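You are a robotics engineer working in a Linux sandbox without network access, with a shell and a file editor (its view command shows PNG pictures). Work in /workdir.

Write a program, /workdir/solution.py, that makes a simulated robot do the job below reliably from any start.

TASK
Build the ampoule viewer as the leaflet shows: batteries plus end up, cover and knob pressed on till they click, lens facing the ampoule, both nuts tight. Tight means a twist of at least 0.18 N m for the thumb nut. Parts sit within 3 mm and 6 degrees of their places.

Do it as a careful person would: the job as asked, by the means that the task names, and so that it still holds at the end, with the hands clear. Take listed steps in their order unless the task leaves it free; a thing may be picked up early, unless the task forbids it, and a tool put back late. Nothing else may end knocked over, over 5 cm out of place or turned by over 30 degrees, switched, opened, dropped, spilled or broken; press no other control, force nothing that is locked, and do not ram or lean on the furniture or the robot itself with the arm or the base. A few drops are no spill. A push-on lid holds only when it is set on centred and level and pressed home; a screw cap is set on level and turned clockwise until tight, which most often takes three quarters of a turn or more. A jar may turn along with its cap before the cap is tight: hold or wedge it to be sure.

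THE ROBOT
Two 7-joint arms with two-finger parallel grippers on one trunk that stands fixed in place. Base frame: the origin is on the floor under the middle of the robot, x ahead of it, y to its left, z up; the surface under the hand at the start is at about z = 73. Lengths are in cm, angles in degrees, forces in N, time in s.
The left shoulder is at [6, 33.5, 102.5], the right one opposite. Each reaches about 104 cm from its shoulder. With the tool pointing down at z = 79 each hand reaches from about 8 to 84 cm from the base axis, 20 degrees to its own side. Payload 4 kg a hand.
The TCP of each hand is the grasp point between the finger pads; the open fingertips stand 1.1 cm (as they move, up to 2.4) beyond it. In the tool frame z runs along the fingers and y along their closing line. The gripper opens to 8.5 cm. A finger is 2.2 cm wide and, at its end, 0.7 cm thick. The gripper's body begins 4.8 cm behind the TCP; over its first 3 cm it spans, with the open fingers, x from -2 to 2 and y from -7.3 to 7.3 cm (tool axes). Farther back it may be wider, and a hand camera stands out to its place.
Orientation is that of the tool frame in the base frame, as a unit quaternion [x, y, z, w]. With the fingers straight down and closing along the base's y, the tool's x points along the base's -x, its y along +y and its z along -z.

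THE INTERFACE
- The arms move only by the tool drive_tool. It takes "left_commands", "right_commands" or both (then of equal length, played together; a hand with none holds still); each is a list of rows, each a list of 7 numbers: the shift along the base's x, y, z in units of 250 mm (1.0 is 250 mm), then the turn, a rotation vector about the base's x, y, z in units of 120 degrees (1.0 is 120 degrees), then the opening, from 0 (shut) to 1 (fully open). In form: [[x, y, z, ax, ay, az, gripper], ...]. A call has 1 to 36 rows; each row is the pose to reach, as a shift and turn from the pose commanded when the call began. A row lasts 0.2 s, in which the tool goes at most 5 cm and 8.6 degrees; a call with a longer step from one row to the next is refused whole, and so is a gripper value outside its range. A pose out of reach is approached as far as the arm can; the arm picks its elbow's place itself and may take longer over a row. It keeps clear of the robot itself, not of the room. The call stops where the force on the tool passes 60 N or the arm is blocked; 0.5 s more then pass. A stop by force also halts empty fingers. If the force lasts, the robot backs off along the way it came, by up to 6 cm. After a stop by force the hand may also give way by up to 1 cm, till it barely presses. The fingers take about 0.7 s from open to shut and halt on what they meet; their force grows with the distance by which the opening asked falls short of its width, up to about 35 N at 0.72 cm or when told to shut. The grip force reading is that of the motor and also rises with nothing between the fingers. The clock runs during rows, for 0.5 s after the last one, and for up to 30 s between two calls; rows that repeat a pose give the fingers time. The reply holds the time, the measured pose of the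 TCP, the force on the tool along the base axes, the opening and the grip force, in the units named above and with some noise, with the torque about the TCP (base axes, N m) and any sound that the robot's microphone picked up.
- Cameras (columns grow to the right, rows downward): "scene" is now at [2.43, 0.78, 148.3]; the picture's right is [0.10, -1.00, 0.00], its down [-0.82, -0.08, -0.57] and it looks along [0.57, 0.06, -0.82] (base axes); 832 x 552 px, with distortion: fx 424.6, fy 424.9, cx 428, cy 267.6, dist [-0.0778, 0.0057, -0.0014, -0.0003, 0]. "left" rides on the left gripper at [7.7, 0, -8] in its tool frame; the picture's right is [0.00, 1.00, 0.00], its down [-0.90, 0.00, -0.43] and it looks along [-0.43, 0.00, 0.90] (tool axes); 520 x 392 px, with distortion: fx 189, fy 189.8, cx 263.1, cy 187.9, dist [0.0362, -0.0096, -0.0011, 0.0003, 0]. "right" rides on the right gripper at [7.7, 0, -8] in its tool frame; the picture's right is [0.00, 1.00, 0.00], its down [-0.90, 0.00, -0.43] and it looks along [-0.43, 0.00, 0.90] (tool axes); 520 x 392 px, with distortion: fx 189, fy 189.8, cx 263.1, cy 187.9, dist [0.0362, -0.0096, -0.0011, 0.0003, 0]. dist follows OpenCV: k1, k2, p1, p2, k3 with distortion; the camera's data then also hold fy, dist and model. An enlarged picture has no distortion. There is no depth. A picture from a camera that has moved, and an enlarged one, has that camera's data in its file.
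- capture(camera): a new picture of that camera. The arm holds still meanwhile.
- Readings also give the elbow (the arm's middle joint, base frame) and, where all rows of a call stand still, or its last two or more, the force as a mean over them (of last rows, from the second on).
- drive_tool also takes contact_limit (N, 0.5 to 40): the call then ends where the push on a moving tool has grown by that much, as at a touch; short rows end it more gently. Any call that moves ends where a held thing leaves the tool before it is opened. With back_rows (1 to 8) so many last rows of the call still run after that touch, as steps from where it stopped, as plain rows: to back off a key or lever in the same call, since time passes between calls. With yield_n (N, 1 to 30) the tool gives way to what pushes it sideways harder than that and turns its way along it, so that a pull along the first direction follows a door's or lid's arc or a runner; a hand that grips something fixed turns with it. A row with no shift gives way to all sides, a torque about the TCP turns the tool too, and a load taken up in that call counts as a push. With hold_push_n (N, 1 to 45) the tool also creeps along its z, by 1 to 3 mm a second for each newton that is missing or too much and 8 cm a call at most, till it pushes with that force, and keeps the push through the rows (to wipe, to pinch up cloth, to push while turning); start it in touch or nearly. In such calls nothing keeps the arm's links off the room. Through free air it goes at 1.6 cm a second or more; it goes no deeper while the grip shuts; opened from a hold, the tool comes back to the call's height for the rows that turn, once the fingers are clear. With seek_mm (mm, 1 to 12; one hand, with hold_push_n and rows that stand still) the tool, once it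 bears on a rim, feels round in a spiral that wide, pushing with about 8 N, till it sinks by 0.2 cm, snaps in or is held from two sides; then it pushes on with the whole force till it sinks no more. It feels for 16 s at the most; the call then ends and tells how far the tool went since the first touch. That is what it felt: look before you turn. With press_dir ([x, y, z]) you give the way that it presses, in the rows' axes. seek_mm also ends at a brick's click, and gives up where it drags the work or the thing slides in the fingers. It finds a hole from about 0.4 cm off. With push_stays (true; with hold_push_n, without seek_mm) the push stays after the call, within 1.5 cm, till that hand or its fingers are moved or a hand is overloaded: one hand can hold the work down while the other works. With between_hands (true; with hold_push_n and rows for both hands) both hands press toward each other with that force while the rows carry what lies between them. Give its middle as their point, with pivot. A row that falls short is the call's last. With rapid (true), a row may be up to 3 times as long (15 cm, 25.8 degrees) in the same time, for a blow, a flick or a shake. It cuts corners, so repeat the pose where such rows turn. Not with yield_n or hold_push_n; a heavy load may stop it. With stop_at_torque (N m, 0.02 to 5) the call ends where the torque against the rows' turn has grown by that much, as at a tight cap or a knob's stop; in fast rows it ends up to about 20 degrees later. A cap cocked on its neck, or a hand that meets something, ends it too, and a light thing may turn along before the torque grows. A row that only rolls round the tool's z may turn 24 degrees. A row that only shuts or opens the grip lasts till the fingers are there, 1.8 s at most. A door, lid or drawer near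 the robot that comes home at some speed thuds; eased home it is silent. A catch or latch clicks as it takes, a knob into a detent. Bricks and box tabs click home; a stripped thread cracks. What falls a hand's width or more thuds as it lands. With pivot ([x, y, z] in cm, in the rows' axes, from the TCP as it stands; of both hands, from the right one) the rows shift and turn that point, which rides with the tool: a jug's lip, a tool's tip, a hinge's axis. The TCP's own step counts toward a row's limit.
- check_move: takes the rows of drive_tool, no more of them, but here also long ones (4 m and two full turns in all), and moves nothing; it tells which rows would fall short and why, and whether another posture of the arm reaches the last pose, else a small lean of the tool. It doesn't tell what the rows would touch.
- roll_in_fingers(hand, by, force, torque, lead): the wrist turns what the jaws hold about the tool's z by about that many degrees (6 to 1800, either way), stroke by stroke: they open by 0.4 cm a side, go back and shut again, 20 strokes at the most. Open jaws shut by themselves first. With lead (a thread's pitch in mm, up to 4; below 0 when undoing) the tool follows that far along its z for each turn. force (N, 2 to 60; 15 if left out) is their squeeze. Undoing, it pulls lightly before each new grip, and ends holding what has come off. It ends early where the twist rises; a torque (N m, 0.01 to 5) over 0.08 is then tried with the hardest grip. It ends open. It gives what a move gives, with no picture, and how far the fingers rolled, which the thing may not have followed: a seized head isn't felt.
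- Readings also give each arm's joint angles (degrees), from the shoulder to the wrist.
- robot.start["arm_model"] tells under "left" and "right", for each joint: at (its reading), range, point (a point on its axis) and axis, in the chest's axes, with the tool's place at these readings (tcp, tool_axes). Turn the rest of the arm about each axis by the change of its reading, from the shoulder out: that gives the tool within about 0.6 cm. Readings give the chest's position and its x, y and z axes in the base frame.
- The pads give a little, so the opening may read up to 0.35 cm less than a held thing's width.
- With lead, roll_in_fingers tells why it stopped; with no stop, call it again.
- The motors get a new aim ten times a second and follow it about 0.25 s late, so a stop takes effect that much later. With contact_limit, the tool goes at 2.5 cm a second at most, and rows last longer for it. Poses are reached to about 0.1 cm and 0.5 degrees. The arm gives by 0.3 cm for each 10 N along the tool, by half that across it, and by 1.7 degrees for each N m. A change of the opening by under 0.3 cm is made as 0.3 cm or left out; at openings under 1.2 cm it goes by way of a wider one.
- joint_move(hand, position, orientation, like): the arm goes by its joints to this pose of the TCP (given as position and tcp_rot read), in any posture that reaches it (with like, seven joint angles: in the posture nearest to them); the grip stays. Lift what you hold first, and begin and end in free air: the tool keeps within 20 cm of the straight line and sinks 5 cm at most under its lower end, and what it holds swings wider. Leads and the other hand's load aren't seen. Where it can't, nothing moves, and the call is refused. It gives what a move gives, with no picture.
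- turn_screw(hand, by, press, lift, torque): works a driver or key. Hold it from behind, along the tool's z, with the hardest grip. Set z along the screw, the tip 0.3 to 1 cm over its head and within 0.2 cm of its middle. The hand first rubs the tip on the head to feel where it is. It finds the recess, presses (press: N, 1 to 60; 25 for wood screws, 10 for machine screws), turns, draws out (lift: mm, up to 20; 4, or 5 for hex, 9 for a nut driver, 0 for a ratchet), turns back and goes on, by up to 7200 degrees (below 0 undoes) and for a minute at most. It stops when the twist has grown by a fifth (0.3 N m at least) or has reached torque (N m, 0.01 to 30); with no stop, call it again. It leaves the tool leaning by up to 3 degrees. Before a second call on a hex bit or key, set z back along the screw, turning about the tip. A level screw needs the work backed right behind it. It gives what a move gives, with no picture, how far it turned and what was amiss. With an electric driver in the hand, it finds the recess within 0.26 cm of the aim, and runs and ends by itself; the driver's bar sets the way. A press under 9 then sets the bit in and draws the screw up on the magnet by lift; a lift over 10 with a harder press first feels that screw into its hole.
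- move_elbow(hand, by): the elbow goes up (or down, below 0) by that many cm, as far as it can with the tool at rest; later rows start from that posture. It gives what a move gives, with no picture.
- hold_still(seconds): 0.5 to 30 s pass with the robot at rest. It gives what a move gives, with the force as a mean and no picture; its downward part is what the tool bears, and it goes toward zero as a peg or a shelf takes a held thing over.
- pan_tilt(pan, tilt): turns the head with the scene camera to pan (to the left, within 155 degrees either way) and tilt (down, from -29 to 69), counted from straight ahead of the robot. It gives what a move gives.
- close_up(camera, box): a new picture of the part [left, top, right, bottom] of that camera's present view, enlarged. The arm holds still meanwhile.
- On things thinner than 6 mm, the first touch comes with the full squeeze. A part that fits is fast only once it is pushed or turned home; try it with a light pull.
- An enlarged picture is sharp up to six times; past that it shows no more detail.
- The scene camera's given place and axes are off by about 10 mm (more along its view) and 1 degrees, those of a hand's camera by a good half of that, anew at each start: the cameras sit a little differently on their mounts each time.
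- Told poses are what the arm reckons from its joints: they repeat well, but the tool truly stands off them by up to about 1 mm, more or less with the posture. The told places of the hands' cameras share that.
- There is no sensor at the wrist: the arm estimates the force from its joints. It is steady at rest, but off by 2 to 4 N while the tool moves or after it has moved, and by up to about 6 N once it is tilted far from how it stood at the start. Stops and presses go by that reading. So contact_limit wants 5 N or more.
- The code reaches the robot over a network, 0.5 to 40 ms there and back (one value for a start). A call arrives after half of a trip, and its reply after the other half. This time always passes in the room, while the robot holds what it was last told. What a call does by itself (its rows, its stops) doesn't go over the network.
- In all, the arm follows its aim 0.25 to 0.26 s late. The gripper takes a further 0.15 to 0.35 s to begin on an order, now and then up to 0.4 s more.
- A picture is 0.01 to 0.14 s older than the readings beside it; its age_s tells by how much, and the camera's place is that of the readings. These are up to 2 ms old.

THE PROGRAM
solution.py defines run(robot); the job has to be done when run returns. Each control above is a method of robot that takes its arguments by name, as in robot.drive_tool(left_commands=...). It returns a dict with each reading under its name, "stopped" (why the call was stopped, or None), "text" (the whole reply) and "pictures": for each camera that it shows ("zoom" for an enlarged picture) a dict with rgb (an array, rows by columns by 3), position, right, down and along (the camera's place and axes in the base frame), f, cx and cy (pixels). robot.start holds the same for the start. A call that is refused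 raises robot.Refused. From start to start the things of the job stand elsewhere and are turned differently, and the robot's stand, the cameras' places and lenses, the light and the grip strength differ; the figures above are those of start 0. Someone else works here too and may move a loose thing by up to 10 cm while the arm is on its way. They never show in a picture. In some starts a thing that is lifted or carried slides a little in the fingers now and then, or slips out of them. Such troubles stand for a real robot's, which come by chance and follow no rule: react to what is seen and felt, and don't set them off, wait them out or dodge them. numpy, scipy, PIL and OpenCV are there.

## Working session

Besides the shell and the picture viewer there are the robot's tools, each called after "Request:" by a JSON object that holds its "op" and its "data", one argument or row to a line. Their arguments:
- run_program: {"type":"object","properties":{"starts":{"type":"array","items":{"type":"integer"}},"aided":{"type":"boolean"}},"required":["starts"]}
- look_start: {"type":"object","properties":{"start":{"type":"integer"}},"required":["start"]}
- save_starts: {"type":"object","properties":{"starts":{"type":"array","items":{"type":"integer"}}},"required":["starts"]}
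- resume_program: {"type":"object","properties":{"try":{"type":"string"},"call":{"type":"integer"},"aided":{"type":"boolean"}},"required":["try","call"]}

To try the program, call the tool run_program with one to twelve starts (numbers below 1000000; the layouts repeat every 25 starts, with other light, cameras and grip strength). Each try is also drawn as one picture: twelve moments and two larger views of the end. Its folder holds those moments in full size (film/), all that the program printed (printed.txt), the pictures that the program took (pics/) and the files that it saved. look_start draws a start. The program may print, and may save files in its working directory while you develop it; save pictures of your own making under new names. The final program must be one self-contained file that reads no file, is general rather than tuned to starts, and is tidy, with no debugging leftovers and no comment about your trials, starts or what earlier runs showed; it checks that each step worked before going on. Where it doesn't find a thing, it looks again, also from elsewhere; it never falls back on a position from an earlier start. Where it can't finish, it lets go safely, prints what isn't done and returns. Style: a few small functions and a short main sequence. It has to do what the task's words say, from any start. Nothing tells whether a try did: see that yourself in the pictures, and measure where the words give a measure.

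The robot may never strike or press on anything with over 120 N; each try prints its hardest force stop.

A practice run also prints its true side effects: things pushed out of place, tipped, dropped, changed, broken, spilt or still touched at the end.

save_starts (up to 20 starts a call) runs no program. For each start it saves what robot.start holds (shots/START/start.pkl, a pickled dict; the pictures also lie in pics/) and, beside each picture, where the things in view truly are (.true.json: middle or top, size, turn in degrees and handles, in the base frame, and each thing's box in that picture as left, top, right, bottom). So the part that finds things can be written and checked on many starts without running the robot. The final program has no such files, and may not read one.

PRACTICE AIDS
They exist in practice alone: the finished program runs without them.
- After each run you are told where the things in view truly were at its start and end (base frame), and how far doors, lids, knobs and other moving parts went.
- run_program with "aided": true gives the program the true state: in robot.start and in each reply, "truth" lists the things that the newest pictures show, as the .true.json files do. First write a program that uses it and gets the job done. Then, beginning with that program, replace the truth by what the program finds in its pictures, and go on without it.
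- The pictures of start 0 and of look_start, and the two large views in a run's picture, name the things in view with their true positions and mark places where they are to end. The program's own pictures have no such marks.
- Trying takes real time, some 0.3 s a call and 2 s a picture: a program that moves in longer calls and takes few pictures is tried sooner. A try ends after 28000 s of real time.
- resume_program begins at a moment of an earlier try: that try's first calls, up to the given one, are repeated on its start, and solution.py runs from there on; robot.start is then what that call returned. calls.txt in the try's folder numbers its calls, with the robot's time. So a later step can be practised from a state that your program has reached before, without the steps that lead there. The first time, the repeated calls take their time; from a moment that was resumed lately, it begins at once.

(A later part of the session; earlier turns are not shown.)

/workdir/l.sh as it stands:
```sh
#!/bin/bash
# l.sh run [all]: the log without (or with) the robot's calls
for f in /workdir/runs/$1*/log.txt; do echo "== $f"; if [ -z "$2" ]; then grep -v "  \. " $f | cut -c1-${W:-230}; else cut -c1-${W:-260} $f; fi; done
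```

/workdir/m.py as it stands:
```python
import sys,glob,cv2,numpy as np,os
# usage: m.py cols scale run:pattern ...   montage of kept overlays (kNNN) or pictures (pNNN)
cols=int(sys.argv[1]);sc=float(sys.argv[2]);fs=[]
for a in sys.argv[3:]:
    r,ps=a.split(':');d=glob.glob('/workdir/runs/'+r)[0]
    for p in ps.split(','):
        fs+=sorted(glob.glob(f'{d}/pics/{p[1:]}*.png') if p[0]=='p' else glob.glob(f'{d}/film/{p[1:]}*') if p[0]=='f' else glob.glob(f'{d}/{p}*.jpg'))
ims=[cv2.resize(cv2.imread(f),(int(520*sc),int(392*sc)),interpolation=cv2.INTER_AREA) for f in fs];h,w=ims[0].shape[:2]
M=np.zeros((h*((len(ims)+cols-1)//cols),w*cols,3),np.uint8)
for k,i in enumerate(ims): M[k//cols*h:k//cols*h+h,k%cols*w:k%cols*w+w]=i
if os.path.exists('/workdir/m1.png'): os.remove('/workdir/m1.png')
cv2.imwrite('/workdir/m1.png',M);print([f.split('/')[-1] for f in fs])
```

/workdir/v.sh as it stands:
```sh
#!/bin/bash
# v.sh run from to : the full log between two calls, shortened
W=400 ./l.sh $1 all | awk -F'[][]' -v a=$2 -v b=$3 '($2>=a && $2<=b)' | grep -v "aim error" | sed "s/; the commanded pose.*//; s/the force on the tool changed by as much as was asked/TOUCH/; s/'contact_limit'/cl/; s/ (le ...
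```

```bash
cd /workdir; for s in 26 34; do grep -B3 "left the tool" runs/017_start$s/log.txt | grep -v "aim e" | sed "s/; the commanded.*//" | cut -c1-200; done; ./v.sh 017_start36 294 300; ./v.sh 017_start36 340 362 | grep -v " [lr]  *[0-9{]" | cut -c1-250; ./v.sh 017_start27 232 246 | grep -v " [lr]  *[0-9{]"; python3 m.py 3 1 017_start36:k297 017_start28:k057,k059,k107 017_start27:k235,f11
```

```text
[201] gripped cover 0.01 37.1 (-0.00 0.04 -0.04 | 0.1 0.0 -0.0)
[202] hold cover S (0.08 0.01 -0.02 | 0.3 0.2 0.0) 0.75 0.86 
[203]   . drive l  5r t 415.5 [33.3, 0.79, 78.88] F [-1.6, -0.4, 1.4] w 4.19 37.3 j7 18.2 
[204]   . drive l  16r t 418.0 [45.12, 8.26, 93.79] F [-1.6, -1.3, 1.9] w 3.33 0.0 j7 43.8 heard: thud / stopped in row 11 (left hand): the held thing left the tool
--
[341] gripped nut 0.09 34.0 (-0.04 -0.00 -0.05 | -0.0 0.3 -0.0)
[342] hold nut S (0.12 0.10 -0.03 | 0.2 0.2 -0.2) 0.61 0.97 
[343]   . drive r  5r t 663.4 [77.05, -25.29, 78.92] F [0.0, -0.2, -1.8] w 2.61 34.2 j7 -108.3 
[344]   . drive r  32r t 664.8 [77.06, -25.29, 91.56] F [-0.4, 0.3, -0.5] w 1.55 0.1 j7 -114.5 stopped in row 5 (right hand): the held thing left the tool
[140]   . drive l  4r t 284.0 [44.53, 48.98, 78.87] F [-1.0, 0.9, 0.0] w 2.55 30.2 j7 105.3 
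[140] gripped battery -0.03 30.2 (0.02 0.08 -0.05 | -0.1 -0.4 0.0)
[141] hold battery S (0.00 -0.00 -0.02 | 0.0 0.1 0.3) 0.78 0.77 
[142]   . drive l  5r t 285.5 [44.53, 48.96, 81.84] F [-1.0, 0.8, -0.7] w 1.44 0.1 j7 104.4 stopped in row 5 (left hand): the held thing left the tool
[294] SEATED lens (-0.01 0.05 0.01 | 0.4 0.1 -0.0) rate 0.868
[294] plan bar left cost 0.89 w 5.0 (70.30 44.99 75.39 | -8.5 0.0 -180.0) (58.17 7.49 87.79 | 90.0 0.1 180.0)
[295]  r  28r t 582.3 [25.99, -70.06, 103.98] F [-0.9, 1.2, 2.1] w 1.99 0.0 j7 144.6 
[296]  l  23r t 587.4 [70.17, 44.85, 81.31] F [3.1, 0.7, -2.1] w 6.51 0.1 j7 23.5 
[297] inspect bar (70.30 44.99 73.00 | 171.5 -0.0 -0.0) -> (70.16 44.86 73.00 | 178.6 0.0 0.0) 0.226 [0.21, 0.23]
[297] TROUBLE the bar is not where it was seen
[299]  l  23r t 593.5 [25.97, 69.99, 104.08] F [3.4, 1.0, -0.5] w 6.51 0.1 j7 133.7 
[347] survey nut 43.7,5.3,73.0 0 r91; nut 52.9,-10.0,73.0 0 r91; vial 56.9,-36.7,73.0 0 r83; vial 50.3,-36.7,73.0 0 r83; vial 69.6,-36.7,73.0 0 r81; vial 63.2,-36.7,73.0 0 r81; block 52.4,-2
[347] plan bar left cost 0.889 w 5.0 (70.29 44.88 75.39 | -9.0 0.0 -180.0) (58.17 7.49 87.79 | 90.0 0.1 180.0)
[349] inspect bar (70.29 44.88 73.00 | 171.0 -0.0 -0.0) -> (70.24 45.54 73.00 | 174.9 -0.0 -0.0) 0.868 [0.15, 0.87]
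[352] gripped bar -0.01 19.5 (0.03 -0.06 -0.01 | 0.1 -0.1 -0.0)
[353] hold bar S (0.00 0.01 0.00 | -0.1 0.0 0.1) 0.82 0.82 
[356] hold bar  (-0.00 0.00 -0.00 | 0.0 -0.0 0.0) 0.99 0.94 
[358] seat bar (-0.00 0.01 -0.00 | 0.1 -0.0 -0.0) [0.31, 0.71]
[232] SEATED stalk (-0.02 0.07 0.00 | 0.0 -0.0 -0.0) rate 0.787
[232] plan cup left cost 4.551 w 3.18 (74.28 12.70 76.51 | -165.0 10.0 -180.0) (53.43 7.43 78.11 | 165.0 10.0 -179.9)
[235] inspect cup (74.55 12.78 73.00 | 0.0 0.0 -0.0) -> (74.47 12.64 73.00 | -0.0 -0.0 0.0) 0.0 [0.0]
[235] TROUBLE the cup is not where it was seen
[244] survey cup 76.9,6.5,73.0 0 r94; nut 32.0,-6.9,73.0 0 r93; nut 35.5,9.7,73.0 0 r92; lens 75.2,1.0,73.0 89 r92; vial 50.3,-36.9,73.0 0 r88; vial 56.9,-36.8,73.0 0 r87; block 52.9,-20.8,7
[245] TROUBLE no hand can take the cup
['k297_inspect_bar.jpg', 'k057_seated_post.jpg', 'k059_seated_post.jpg', 'k1070_seat_post.jpg', 'k1073_hold_post.jpg', 'k10740_seat_post.jpg', 'k235_inspect_cup.jpg', '11_577s.png']
```

View /workdir/m1.png

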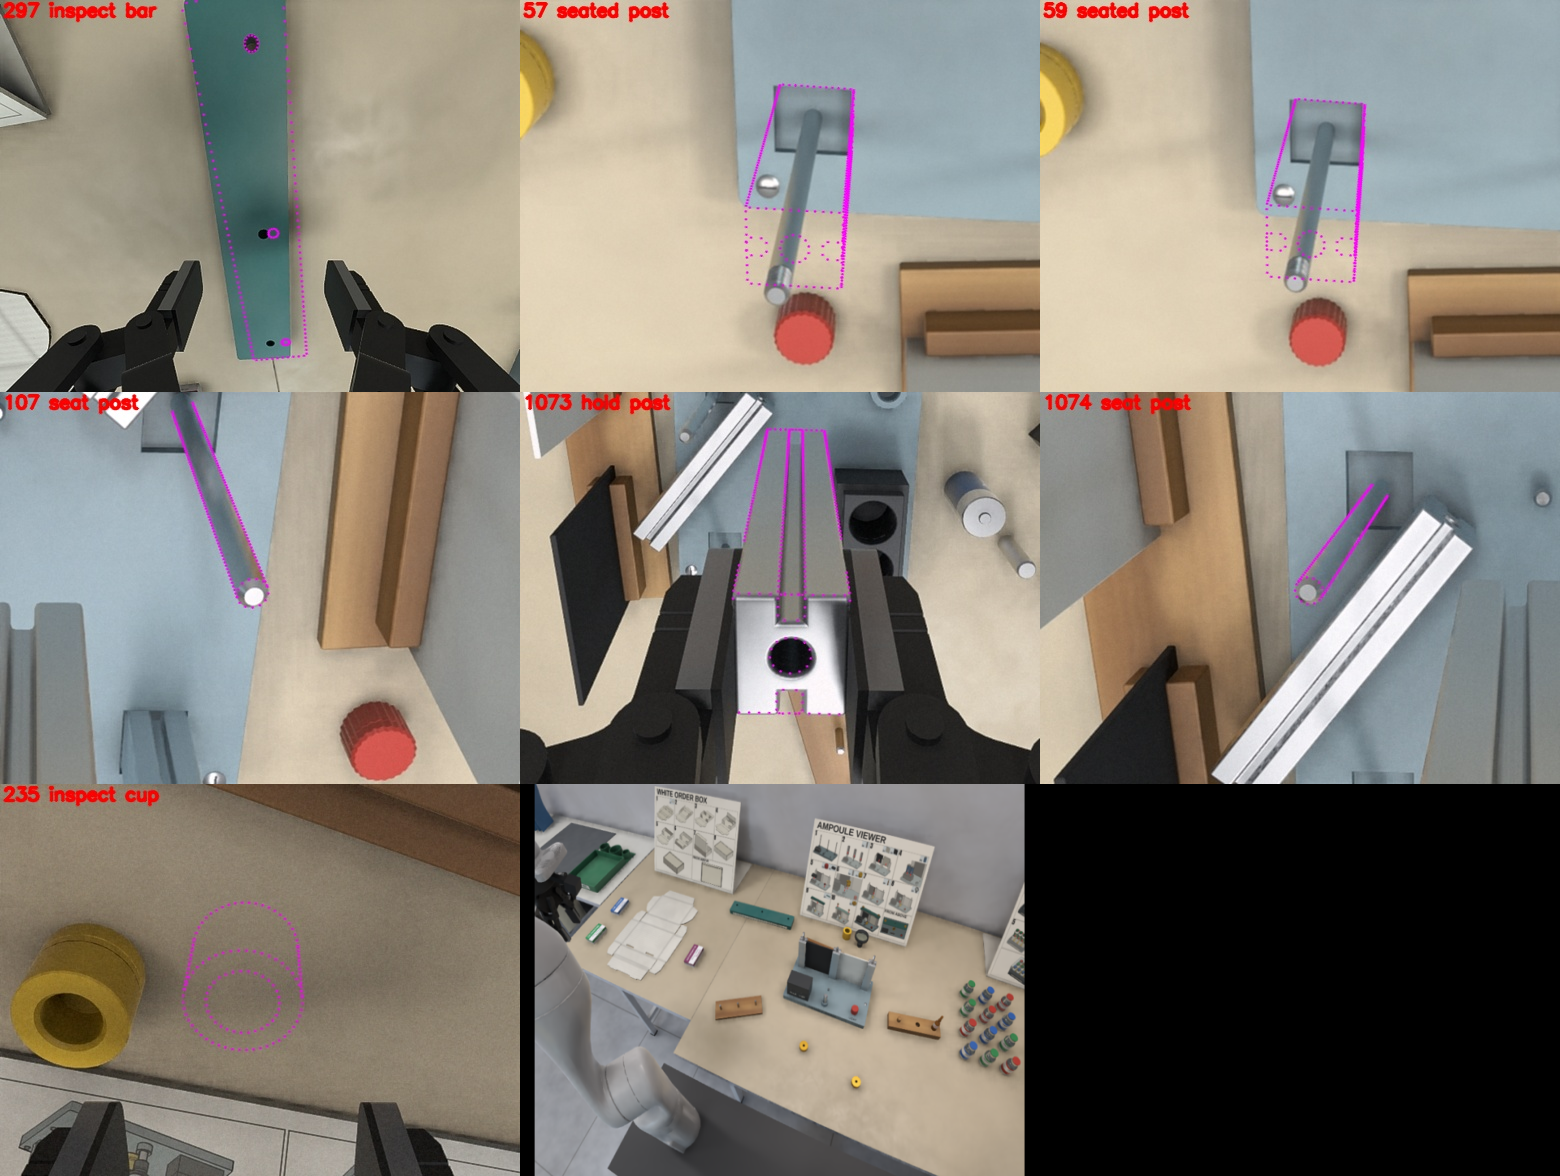

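```bash
cd /workdir; ls; wc -l src/*.py; cat src/g_job.py
```

```text
a.txt
all_src.py
b.txt
basefit.pkl
bases.pkl
build.py
candsa.pkl
candsb.pkl
dev.py
ed.py
explib.py
fix4.pkl
g.py
hook.py
k.py
l.sh
m.py
m1.png
m2.png
mont.py
pics
runs
shots
solution.py
solution_011.py
src
src_011
src_013
start0
stats.pkl
t1.py
t10.py
t11.py
t12.py
t13.py
t14.py
t15.py
t16.py
t1g.py
t2.py
t3.py
t4.py
t5.py
t6.py
t7.py
t8.py
t9.py
tab.py
v.sh
x1.py
x_collect.py
  158 src/a_geom.py
   76 src/b_parts.py
  195 src/c_view.py
  115 src/c_wfind.py
  199 src/d_arm.py
  136 src/e_bench.py
   58 src/f_plan.py
  357 src/g_job.py
 1294 total


# ---------------------------------------------------------------- taking a part

HOVER = 6.0     # above the grip, where the hand looks at a part before it takes it
HIGH = 10.0     # above this height the hand has room to look from the side
LEANS = (0, 10, -10, 20, -20, 30)


def inspect(bench, arm, thing):
    """Find a thing again from close by, and measure it."""
    kind, others = thing.kind, bench.obstacles(but=thing)
    view = arm.look(corners(placed(kind.shape, thing.pose), 2))
    found = search(view, thing.name, bench.places(*thing.place[:2], 2.5, 0.2), others, 3, bool(thing.stand), 0.15)
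    spreads, options = [0.2, 0.2, 0.03, *(kind.sway if thing.stand else (0, 0)), 3 * bool(kind.period)], []
    was = thing.pose  #DBG
    for start in [frame(*option.place, yaw_of(option.pose)) for option in (thing, *found)]:
        for lean in {0, spreads[3], -spreads[3]}:
            thing.pose = fit([view], kind.shape, start @ frame(roll=lean), spreads, 0.3, others + placed(thing.stand, start), prior=start)
            options.append((rate(view, thing, others), thing.pose))
    thing.rating, thing.pose = max(options, key=lambda option: option[0])
    LOG('inspect', thing.name, SHOW(was), '->', SHOW(thing.pose), thing.rating, [round(float(o[0]), 2) for o in options])  #DBG
    KEEP(view, thing.shape, 'inspect ' + thing.name)  #DBG
    if thing.rating < SURE:
        thing.pose = options[0][1]
        bench.disprove(thing)
        raise Trouble(f'the {thing.name} is not where it was seen')


def approach(bench, thing, hold):
    """Bring the hand over a thing and look; the hold as it fits what is seen, or none if the thing stands elsewhere."""
    arm = hold.arm
    LOG('plan', thing.name, arm.name, 'cost', hold.cost, 'w', hold.width, SHOW(hold.pick @ hold.grasp), SHOW(hold.put @ hold.grasp))  #DBG
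    bench.make_way(arm)
    arm.asked = hold.width + PLAY
    arm.travel(arm.aside(frame(z=HOVER) @ hold.pick @ hold.grasp, 4 * (corners(thing.shape)[:, 2].max() > TABLE + HIGH)))
    inspect(bench, arm, thing)
    pick = min((thing.pose @ frame(yaw=turn) for turn in range(0, 360, thing.kind.period or 1)),
               key=lambda T: norm(step_of(inv(T) @ hold.pick)[3:]))
    change = step_of(inv(hold.pick) @ pick)
    return hold._replace(pick=pick) if norm(change[:3]) < 0.9 and norm(change[3:]) < 0.35 else None


def measure_hold(bench, arm, jarred=False, standing=False):
    """See where the held part sits between the pads: it may have slid down, or turned where it met something."""
    level = frame(*arm.pose[:3, 3], yaw_of(arm.pose))
    shape, others = placed(arm.load, inv(level) @ arm.pose), bench.obstacles()
    seen, _ = outline(placed(shape, level), (arm.pose @ MOUNT)[:3, 3], 0.5, placed(hand_shape(arm.opening, False), arm.pose))
    view = arm.look(np.vstack([seen - [0.8, 0.8, 2], seen + 0.8]))
    level = frame(*arm.pose[:3, 3], yaw_of(arm.pose))
    slides = [level @ frame(z=-0.08 * k) for k in ([0] if standing else range(-8, 32))]
    scores = [match(view, placed(shape, T), others) + 0.05 * np.allclose(T, level) for T in slides]
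    size = np.ptp(corners(shape), axis=0).max()
    spreads = ([0.1, 0.03, 0.02, 0.5, 0.2, 0.5] if standing else
               [0.08, 0.03, 0.15, 0.5, size / 4, 0.5] if jarred else [0.03, 0.03, 0.06, 0.5, 0.2, 0.5])
    T = fit([view], shape, slides[np.argmax(scores)], spreads, 0.6 if jarred else 0.25, others)
    LOG('hold', arm.thing.name, 'J' * jarred + 'S' * standing, SHOW(inv(level) @ T), round(max(scores), 2), round(match(view, placed(shape, T), others), 2), 'SLID' * int(abs((T - level)[2, 3]) > 0.15))  #DBG
    KEEP(view, placed(shape, T), 'hold ' + arm.thing.name)  #DBG
    arm.carry(arm.thing, inv(arm.pose) @ T @ inv(level) @ arm.pose @ arm.held)


def seize(bench, thing, hold):
    """Lower the open fingers round a thing and shut them on it."""
    arm, T = hold.arm, hold.pick @ hold.grasp
    arm.width = hold.width
    arm.go(frame(z=HOVER - 1) @ T, frame(z=3.5) @ T)
    arm.feel(T)
    if arm.short_of(T) > 0.35:
        raise Trouble(f'the fingers met something at the {thing.name}')
    arm.grip(max(hold.width - (0.4 if thing.name == 'ampoule' else 0.9), 0))
    LOG('gripped', thing.name, round(arm.opening - hold.width, 2), arm.reply[arm.name + '_finger_force'], SHOW(inv(arm.pose) @ T))  #DBG
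    if abs(arm.opening - hold.width) > min(0.3, hold.width / 2):
        if thing.rating < CLEAR:
            bench.disprove(thing)
        raise Trouble(f'the fingers missed the {thing.name}')
    arm.carry(thing, nudge(step_of(inv(arm.pose) @ T) * [1, 0, 1, 0, 1, 0]) @ inv(hold.grasp))


def take(bench, thing, hold):
    arm = hold.arm
    seize(bench, thing, hold)
    bench.racks += placed(thing.stand, thing.pose)
    measure_hold(bench, arm, standing=True)
    thing.pose = arm.pose @ arm.held
    arm.go(frame(z=3) @ arm.pose, pace=1)


def fetch(bench, choose):
    """Take a thing by the hold that `choose` gives, choosing anew if the thing turns out to stand elsewhere."""
    for _ in range(4):
        thing, hold = choose()
        hold = approach(bench, thing, hold)
        if hold:
            take(bench, thing, hold)
            return hold
    raise Trouble(f'the {thing.name} is hard to make out')


def release(arm):
    arm.thing = None
    arm.grip(max(arm.opening, arm.width) + 1)
    arm.go(frame(z=4.5) @ arm.pose, pace=1.5)


# ---------------------------------------------------------------- setting it down

SEATED = 0.22       # a part that rests higher than this has not gone home

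# Where a part is tried next if it does not go in as aimed.
PROBES = [frame(x, y, 0, yaw) for x, y, yaw in (
    (0, 0, 0), (0, 0, 0), (0, 0.1, 0), (0, -0.1, 0), (0.1, 0, 0), (-0.1, 0, 0), (0, 0, 0.8), (0, 0, -0.8),
    (0.15, 0.15, 0), (-0.15, -0.15, 0), (0.15, -0.15, 0), (-0.15, 0.15, 0))]


def sight(bench, arm, step, goal):
    """From above the goal on the base: the frame of the seat as the hand's camera sees it."""
    seat, high = arm.base @ goal, goal[2, 3] + step.entry > HIGH
    arm.travel(arm.aside(frame(z=step.entry + (3 if high else 4.5)) @ seat @ inv(arm.held), 4.5 * high))
    measure_hold(bench, arm)
    sites = apply(inv(goal), [goal[:3, 3] + [0, y, step.entry] for y in step.sites])
    built = placed([piece for thing in [bench.base, *bench.fitted] for piece in thing.shape], inv(bench.base.pose @ goal))
    near = sorted(built, key=lambda piece: norm(piece.at[:3, 3] - sites).min())
    hosts = [piece._replace(drawn=piece.drawn and distance(piece, sites).min() < 2.5) for piece in near]
    views = [arm.look(apply(seat, site + grid(2.5, 5))) for site in sites]
    seen = fit(views, hosts, seat, [0.15, 0.15, 0.03, 0.03, 0.03, 0.3], 0.3, placed(arm.load, arm.pose))
    LOG('seat', step.name, SHOW(inv(seat) @ seen), [round(float(agreement([v], placed(hosts, seen), placed(arm.load, arm.pose))), 2) for v in views])  #DBG
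    for k, v in enumerate(views): KEEP(v, placed(hosts + [p._replace(drawn=False) for p in placed(arm.load, inv(seen) @ arm.pose)], seen), f'seat {step.name}', k)  #DBG
    return seen


def lower(bench, arm, seat, entry):
    """Let the held part down, slowly where it may touch; tells whether it came to rest on its seat, else lifts it again."""
    def gap():
        return (arm.pose @ arm.held - seat)[2, 3]

    # A panel is seen edge-on, so that a slide in the fingers does not show.
    slack = 2.5 if 'panel' in arm.thing.name and entry > HIGH else SEATED
    arm.go(frame(z=entry + 2.2) @ seat @ inv(arm.held), pace=0.7)
    if not any(arm.feel(frame(z=entry + height) @ seat @ inv(arm.held), 8, 0.3) for height in (1.0, 0.35)):
        LOG('  aim error', SHOW(inv(seat) @ arm.pose @ arm.held))  #DBG
        for level, pace in ((entry - 0.6, 0.15), (1.0, 0.5), (-0.7, 0.15)):
            if level < gap() and arm.feel(frame(z=level - gap()) @ arm.pose, 8, pace):
                break
    if gap() > slack:
        LOG('  stuck at', SHOW(inv(seat) @ arm.pose @ arm.held))  #DBG
        measure_hold(bench, arm, jarred=True)
    if SEATED < gap() < 0.7 * entry:
        arm.feel(frame(z=-0.7 - gap()) @ arm.pose, 12, 0.15)
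    LOG('stopped', arm.thing.name, SHOW(inv(seat) @ arm.pose @ arm.held))  #DBG
    if gap() < slack:
        return True
    arm.go(frame(z=entry + 2.2 - gap()) @ arm.pose, pace=1)
    return False


def free_spots(bench, thing, yaw):
    """Frames on the bare table before the base at which a thing would stand clear, the best first."""
    view, middle = bench.overview(), bench.base.place - [22, 0, PLATE - TABLE]
    points = np.vstack([skin(piece, 1.5) for piece in placed(thing.kind.shape[:1], frame(yaw=yaw))]) * [1, 1, 0]
    spots = grid(10, 2) * [1, 2.5, 1] + middle
    bare = colour_score(view, grid(3, 1), np.full(49, 'table'), spots)
    room = np.min([distance(piece, spots[:, None] + points + [0, 0, 1]).min(1) for piece in bench.obstacles(but=thing)], 0)
    merit = np.minimum(room, 7) * bare - 0.08 * norm(spots - middle)
    return [frame(*spots[k], yaw) for k in np.argsort(-merit)[:6] if room[k] > 2]


def set_down(bench, arm, pose):
    """Stand the held thing at a pose on the table or in its rack."""
    thing, entry = arm.thing, 0.5 + 3 * bool(arm.thing.stand)
    arm.travel(frame(z=entry + 3) @ pose @ inv(arm.held))
    for probe in PROBES:
        measure_hold(bench, arm)
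        if lower(bench, arm, pose @ probe, entry):
            break
    else:
        arm.feel(frame(z=-entry - 3) @ arm.pose)
    release(arm)
    thing.pose = pose


def set_aside(bench, thing, yaw=0):
    """Move a thing to a free spot that both arms reach."""
    def choose():
        for hold in filter(None, (plan(bench, thing, spot, 4.5, LEANS, bench.arms) for spot in spots)):
            return thing, hold
        raise Trouble(f'no hand can take the {thing.name}')

    spots = free_spots(bench, thing, yaw) if 'panel' not in thing.name else []
    hold = fetch(bench, choose)
    thing.stand = []
    set_down(bench, hold.arm, hold.put)


# ---------------------------------------------------------------- the job

# A part's frame on the base; how far above that it is clear of what takes it; where along the rods the two meet.
Step = namedtuple('Step', 'name seat entry sites', defaults=[(0,)])
STEPS = [
    Step('post', frame(0, -PITCH, -0.4, 90), 13.8),
    Step('post', frame(0, 0, -0.4, 90), 12.7),
    Step('post', frame(0, PITCH, -0.4, 90), 13.8),
    Step('black panel', frame(0, PITCH / 2, 0, 90), 10.8, (-PITCH / 2, PITCH / 2)),
    Step('white panel', frame(0, -PITCH / 2, 0, 90), 10.8, (-PITCH / 2, PITCH / 2)),
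    Step('battery', frame(-9, 10.3, 0.2), 3.4),
    Step('battery', frame(-9, 7.3, 0.2), 3.4),
    Step('knob', frame(-9, -9.5, 0.3), 1.0),
    Step('cover', frame(-9, 8.8, 2.95, 90), 2.3),
    Step('stalk', frame(-9.8, 0, 0), 1.15),
    Step('cup', frame(-5.2, 0, 0), 0.6),
    Step('ampoule', frame(-5.2, 0, 1.1), 1.7),
    Step('lens', frame(-9.8, 0, 2.8, 90), 1.2),
    Step('bar', frame(-0.7, 0, 10.8, -90), 2.6, (-PITCH, PITCH)),
    Step('nut', frame(0, PITCH, 13.0), 0.4),
    Step('nut', frame(0, -PITCH, 13.0), 0.4),
]
THREAD = 0.6        # how far a nut runs down its rod
TIGHT = 0.28        # N m


def stands_at(bench, arm, thing, goal):
    """Look whether a part stands at its goal on the base, if need be from a second place."""
    seat, shape = arm.base @ goal, thing.kind.shape
    others = placed(solids([bench.base, *bench.fitted]), arm.base @ inv(bench.base.pose))
    for _ in range(2):
        view = arm.look(corners(placed(shape, seat), 1))
        T = fit([view], shape, seat, [0.08, 0.08, 0.08, 0.5, 0.5, 2 * bool(thing.kind.period)], 0.3, others)
        LOG('SEATED', thing.name, SHOW(inv(seat) @ T), 'rate', match(view, placed(shape, T), others))  #DBG
        KEEP(view, placed(shape, T), 'seated ' + thing.name)  #DBG
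        if match(view, placed(shape, T), others) > SURE:
            return True
        arm.go(arm.above(frame(z=3) @ arm.pose))
    return False


def insert(bench, hold, step, goal):
    """Bring the held part home. If it slips out and drops into its place, take hold of it there."""
    arm, thing = hold.arm, hold.arm.thing
    try:
        for probe in PROBES:
            seat = sight(bench, arm, step, goal) @ probe
            arm.clicked = False
            if lower(bench, arm, seat, step.entry):
                return
        raise Trouble(f'the {step.name} does not go home')
    except Slip:
        release(arm)
        if not stands_at(bench, arm, thing, goal):
            raise
        seize(bench, thing, hold._replace(pick=arm.base @ goal))


def press(arm):
    """Push down harder and harder; tells whether it clicked."""
    for force in (16, 26, 36):
        if not arm.clicked:
            arm.feel(frame(z=-2.2) @ arm.pose, force, 0.12)
            LOG('pressed', force, arm.clicked, arm.pose[2, 3])  #DBG
    return arm.clicked


def snap_on(arm):
    """Press the held part on till it clicks: in the grip, and failing that with the shut fingertips."""
    top = arm.pose @ arm.held @ frame(z=corners(arm.thing.kind.shape)[:, 2].max())
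    clicked = press(arm)
    release(arm)
    if not clicked:
        arm.grip(0)
        arm.go(frame(*top[:3, 3] + [0, 0, 0.8] - apply(arm.pose, [0, 0, tip_length(0)])) @ arm.pose, pace=1)
        clicked = press(arm)
        arm.go(frame(z=3) @ arm.pose)
    if not clicked:
        raise Trouble('it does not click')


def tighten(arm):
    """Run the held nut down its rod till it withstands the twist twice running."""
    stops = 0
    for _ in range(8):
        reply = arm.read(arm.robot.roll_in_fingers(hand=arm.name, by=1800, force=15, torque=TIGHT, lead=1.0))
        stops = stops + 1 if 'torque' in (reply['stopped'] or '') else 0
        if stops >= 2 and abs(reply['fingers rolled']) < 25:
            return release(arm)
    release(arm)
    raise Trouble('the nut does not get tight')


def install(bench, step):
    def best():
        options = [(thing, plan(bench, thing, bench.base.pose @ step.seat, step.entry + 3, leans, bench.arms))
                   for thing in bench.find(step.name)]
        return min(options, key=lambda option: (option[1].cost if option[1] else 1e3) + 30 * max(0.55 - option[0].rating, 0))

    def choose():
        thing, hold = best()
        if not hold:
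            set_aside(bench, thing, yaw_of(bench.base.pose @ step.seat))
            thing, hold = best()
        if not hold:
            raise Trouble(f'no hand can bring the {step.name} to its place')
        return thing, hold

    leans = (0,) if step.name == 'nut' else LEANS
    if bench.stale:
        bench.survey()
    for thing in bench.loose:
        if thing.name in GRIPS and thing.rating > CLEAR and thing.place[2] > PLATE - 0.3:
            set_aside(bench, thing)
    hold = fetch(bench, choose)
    arm, thing, goal = hold.arm, hold.arm.thing, inv(bench.base.pose) @ hold.put
    insert(bench, hold, step, goal)
    {'knob': snap_on, 'cover': snap_on, 'nut': tighten}.get(step.name, release)(arm)
    goal = goal @ frame(z=-THREAD * (step.name == 'nut'))
    if not stands_at(bench, arm, thing, goal):
        raise Trouble(f'the {step.name} is not to be seen in its place')
    thing.stand, thing.pose = [], bench.base.pose @ goal
    bench.loose.remove(thing)
    bench.fitted.append(thing)
    bench.stale = step.name == 'white panel'      # the last of the tall things that may have hidden others


def let_go(bench):
    """After a mishap: put back what a hand still holds, and take the hands away."""
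    bench.stale = True
    for arm in bench.arms:
        arm.short_of(tool(26, 70 * arm.side, 104)) > 5 and bench.robot.capture(camera=arm.name)  #DBG
        with suppress(Trouble, bench.robot.Refused):
            if arm.thing:
                set_down(bench, arm, arm.thing.pose)
        with suppress(Trouble, bench.robot.Refused):
            if arm.thing or arm.asked < arm.opening - 0.12:
                release(arm)
        with suppress(Trouble, bench.robot.Refused):
            arm.park()


def persist(bench, job, *details):
    """Do a job, beginning it anew after a mishap; tells whether it got done."""
    for _ in range(8):
        try:
            job(bench, *details)
            return True
        except (Trouble, bench.robot.Refused) as trouble:
            print(f'Trouble: {trouble}.')
            LOG('TROUBLE', trouble)  #DBG
            let_go(bench)
    return False


def run(robot):
    bench, steps = Bench(robot), list(STEPS)
    if persist(bench, Bench.find_base) and persist(bench, Bench.calibrate):
        while steps and persist(bench, install, steps[0]):
            steps.pop(0)
    let_go(bench)
    print('Not fitted: ' + ', '.join(step.name for step in steps) if steps else 'The viewer is built.')
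    bench.overview()  #DBG
    bench.close_view(corners(bench.base.shape, 2))  #DBG
```

```bash
cd /workdir; cat src/f_plan.py src/e_bench.py
```

```text
# ---------------------------------------------------------------- choosing a hold

# The tool's turn about the part; the width between the pads; the pads' height on it; how far the tips go past that.
GRIPS = {
    'post': [(0, 1.98, 9.9, 1.3), (90, 2.38, 9.9, 1.3)],
    'black panel': [(0, 0.3, 9.4, 1.3)],
    'white panel': [(0, 0.3, 9.4, 1.3)],
    'battery': [(0, 2.58, 4.2, 0.6)],
    'cover': [(0, 4.18, 1.7, 1.0)],
    'knob': [(0, 2.16, 1.2, 0.6)],
    'cup': [(0, 3.18, 1.9, 0.9)],
    'stalk': [(0, 1.2, 3.0, 0.9)],
    'ampoule': [(0, 1.6, 3.1, 0.8)],
    'lens': [(0, 1.0, 5.6, 1.0), (90, 4.95, 4.02, 0.9)],
    'bar': [(0, 5.0, 0.95, 0.65), (180, 5.0, 0.95, 0.65)],
    'nut': [(0, 2.52, 0.95, 0.6)],
}
PLAY = 1.5      # how much wider than a part the fingers open

Hold = namedtuple('Hold', 'cost arm grasp width pick put')


def grasps(name, leans):
    for yaw, width, height, depth in GRIPS[name]:
        for lean in leans:
            back = tip_length(width) - depth + 1.1 * np.tan(np.radians(abs(lean)))
            yield abs(lean) / 8, width, frame(z=height) @ tool(0, 0, 0, yaw, lean) @ frame(z=-back)


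def stance(arm, kind, pose, grasp, opening, rise, obstacles):
    """The cost and the part's frame for the best of the like ways in which an arm can hold a part at a pose."""
    best = np.inf, pose
    for turn in range(0, 360, kind.period or 15):
        part = pose @ frame(yaw=turn)
        T, high = part @ grasp, frame(z=rise) @ part @ grasp
        if arm.reaches(T) and arm.reaches(high):
            gaps = clearances(apply(T, hand_points(opening)), obstacles)
            unseen = hidden(obstacles, (high @ MOUNT)[:3, 3], apply(pose, grid(0.6, 0.6) + [0, 0, rise / 2]), 0).mean()
            cost = 2 * (np.maximum(1.5 - gaps, 0) ** 2).sum() + 3 * unseen + abs(arm.twist(T) - 100) / 300
            if gaps.min() > 0.12 and cost < best[0]:
                best = cost, part
    return best


def plan(bench, thing, goal, rise, leans, arms):
    """The best hold by which an arm can take a thing and lower it, from a height, to a goal."""
    obstacles = bench.obstacles(but=thing) + placed(LEAFLETS, bench.base.pose @ frame(z=TABLE - PLATE))
    best = Hold(np.inf, *[None] * 5)
    for cost, width, grasp in grasps(thing.name, leans):
        for arm in arms:
            if cost < best.cost:
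                taking, pick = stance(arm, thing.kind, thing.pose, grasp, width + PLAY, HOVER, obstacles + placed(thing.stand, thing.pose))
                if cost + taking < best.cost:
                    putting, put = stance(arm, thing.kind, goal, grasp, width + 1, rise, obstacles)
                    best = min(best, Hold(cost + taking + putting, arm, grasp, width, pick, put), key=lambda hold: hold.cost)
    return best if best.arm else None


# ---------------------------------------------------------------- the bench and what is known of it

LEAFLETS = [turned(box(1, width, 0, 26, x=23.4, y=y), pitch=15) for y, width in ((0, 48), (62, 40), (-62, 40))]


class Bench:
    def __init__(self, robot):
        self.robot, self.arms = robot, [Arm(robot, 'left'), Arm(robot, 'right')]
        self.lens, self.fix, self.table = robot.start['pictures']['scene'], np.eye(4), None
        self.base, self.fitted, self.loose, self.disproved, self.racks = None, [], [], [], []
        self.stale = True

    def obstacles(self, but=None):
        away = [but] + [arm.thing for arm in self.arms]
        return solids(thing for thing in [self.base, *self.fitted, *self.loose] if thing not in away) + self.racks

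    def places(self, x, y, radius, gap):
        """Places on the table or the plate, before the leaflets."""
        places = grid(radius, gap) + [x, y, TABLE]
        places[distance(self.base.shape[0], places + [0, 0, 0.8]) < -0.5, 2] = PLATE
        local = apply(inv(self.base.pose), places)
        return places[(local[:, 0] < 18.5) | (np.abs(local[:, 1]) > 24)]

    def tiles(self):
        """The table round the base, patch by patch: the corners of the room above it, and its places."""
        middles = [self.base.place[:2] + (x, y) for x in (11, -19) for y in (0, -32, 32)]
        return [(corners([box(34, 36, TABLE, TABLE + 8, x=x, y=y)]), self.places(x, y, 17, 0.5)) for x, y in middles]

    def make_way(self, arm=None):
        for other in self.arms:
            if other is not arm:
                other.park()

    def overview(self):
        self.make_way()
        self.lens = self.robot.capture(camera='scene')['pictures']['scene']
        self.table = table_colour(self.lens)
        return View(self.lens, self.fix, self.table)

    def close_view(self, points):
        return View(zoom(self.robot, 'scene', View(self.lens, self.fix).pose, self.lens, points), self.fix, self.table)

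    def find_base(self):
        view = self.overview()
        found = [thing for y in (-15, 20) for thing in search(view, 'base', grid(18, 0.75) + [58, y, TABLE], most=1)]
        self.base = max(found, key=lambda thing: thing.rating, default=None)
        LOG('base', [(SHOW(t.pose), round(float(t.rating), 2)) for t in found])  #DBG
        if not found or self.base.rating < 0.4:
            raise Trouble('the base is not to be seen')

    def calibrate(self):
        """Find how each camera sits on its mount, from its views of the base."""
        scene = self.close_view(corners(self.base.shape, 2))
        depths = [frame(*k * (self.base.place - scene.eye)) @ self.base.pose for k in np.linspace(-0.06, 0.045, 8)]
        fits = [fit([scene], BASE, snap(scene, BASE, T, 1.5, (-2, -1, 0, 1, 2), 0.15), [1, 1, 1, 1.5, 1.5, 2], 0.3) for T in depths]
        seen = scene.back @ max(fits, key=lambda T: agreement([scene], placed(BASE, T)))
        LOG('scene fits', [round(float(agreement([scene], placed(BASE, T))), 2) for T in fits])  #DBG
        for arm in self.arms:
            views = []
            self.make_way(arm)
            for yaw, y in ((15, 8), (15, -6), (100, -6), (185, 8)):
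                arm.travel(arm.leaned(self.base.pose @ frame(-3, y * arm.side, 21, yaw * arm.side) @ tool(2, 0, 0)))
                views.append(arm.look(corners(self.base.shape[:1], 1.5)))
            arm.fix, arm.base = mount_of(views, self.base.pose)
            self.base.pose = arm.base
            LOG('calib', arm.name, SHOW(arm.fix), SHOW(arm.base), [round(float(agreement([v], self.base.shape)), 2) for v in views])  #DBG
            if agreement(views, self.base.shape) < 0.5:
                raise Trouble(f'the {arm.name} hand does not see the base clearly')
        scene.mount(inv(scene.told) @ self.base.pose @ inv(seen))
        fit([scene], BASE, self.base.pose, np.zeros(6), 0.1, fix_spreads=[1, 1, 1.5, 1, 1, 1])
        self.fix = inv(scene.told) @ scene.pose
        LOG('scene fix', SHOW(self.fix))  #DBG

    def survey(self):
        """Find the loose things anew from the head; those that it cannot see now are remembered."""
        wide, (x, y, _) = self.overview(), self.base.place
        close = [(self.close_view(room), places) for room, places in self.tiles()]
        known = [self.base, *self.fitted]
        found = discover([(wide, self.places(x + 5, y + k, 25, 0.75)) for k in (-30, 0, 30)], known, ['bar'], self.disproved)
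        found += discover(close, known + found, [name for name in KINDS if name != 'bar'], self.disproved)
        unseen = [thing for thing in self.loose if not any(map(thing.overlaps, found))]
        self.loose, self.stale = [], False
        for thing in sorted(found + unseen, key=lambda thing: -thing.rating * (0.6 if thing in unseen else 1)):
            if sum(other.name == thing.name for other in known + self.loose) < thing.kind.count:
                self.loose.append(thing)
        LOG('survey', '; '.join('%s%s %.1f,%.1f,%.1f %d r%d' % (t.name, '?' * (t in unseen), *t.place, yaw_of(t.pose), 100 * t.rating) for t in self.loose))  #DBG

    def sweep(self, name):
        """Look for a thing with the hands' cameras, from two sides, beginning where it was last missed."""
        missed = [self.base, *(thing for thing in self.disproved if thing.name == name)][-1]
        for room, places in sorted(self.tiles(), key=lambda tile: norm(tile[0].mean(0) - missed.place)):
            x, y, _ = room.mean(0)
            arm = self.arms[int(y < 0)]
            self.make_way(arm)
            for yaw in (35, 200):
                arm.travel(arm.leaned(tool(min(x, TURNING), y, 103, yaw * arm.side) @ frame(x=6)))
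                found = discover([(arm.look(room), places)], [self.base, *self.fitted, *self.loose], [name], self.disproved)
                LOG('sweep', name, x, y, [(SHOW(t.pose), round(float(t.rating), 2)) for t in found])  #DBG
                self.loose += [thing for thing in found if thing.rating > CLEAR]
                if self.named(name):
                    return

    def named(self, name):
        return [thing for thing in self.loose if thing.name == name]

    def find(self, name):
        if not self.named(name):
            self.survey()
        if not self.named(name):
            self.sweep(name)
        if not self.named(name):
            self.disproved = []
            raise Trouble(f'no {name} is to be seen')
        return self.named(name)

    def disprove(self, thing):
        self.loose.remove(thing)
        self.disproved.append(thing)


def mount_of(views, base):
    """The correction of a hand camera's mount and the base's frame, from views of the base from several sides."""
    base = frame(*base[:2, 3], PLATE, yaw_of(base))
    seen = [view.back @ fit([view], BASE, snap(view, BASE, base, 4, (-3, -1, 1, 3)), [1, 1, 0.7, 1, 1, 2], 0.8) for view in views]

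    def misses(x):
        each = [step_of(inv(base @ frame(*x[6:8], 0, x[8])) @ view.told @ nudge(x[:6]) @ T) for view, T in zip(views, seen)]
        return np.r_[np.ravel(np.array(each) * [1, 1, 1, 15, 15, 15]), x[:6] * [0.05, 0.05, 0.05, 3, 3, 3]]

    x = least_squares(misses, np.zeros(9), loss='soft_l1', f_scale=0.1).x
    for view in views:
        view.mount(nudge(x[:6]))
    base = fit(views, BASE, base @ frame(*x[6:8], 0, x[8]), [1, 1, 0.02, 0.1, 0.1, 2], 0.3, fix_spreads=[0.5] * 3 + [0.6] * 3)
    return inv(views[0].told) @ views[0].pose, base
```

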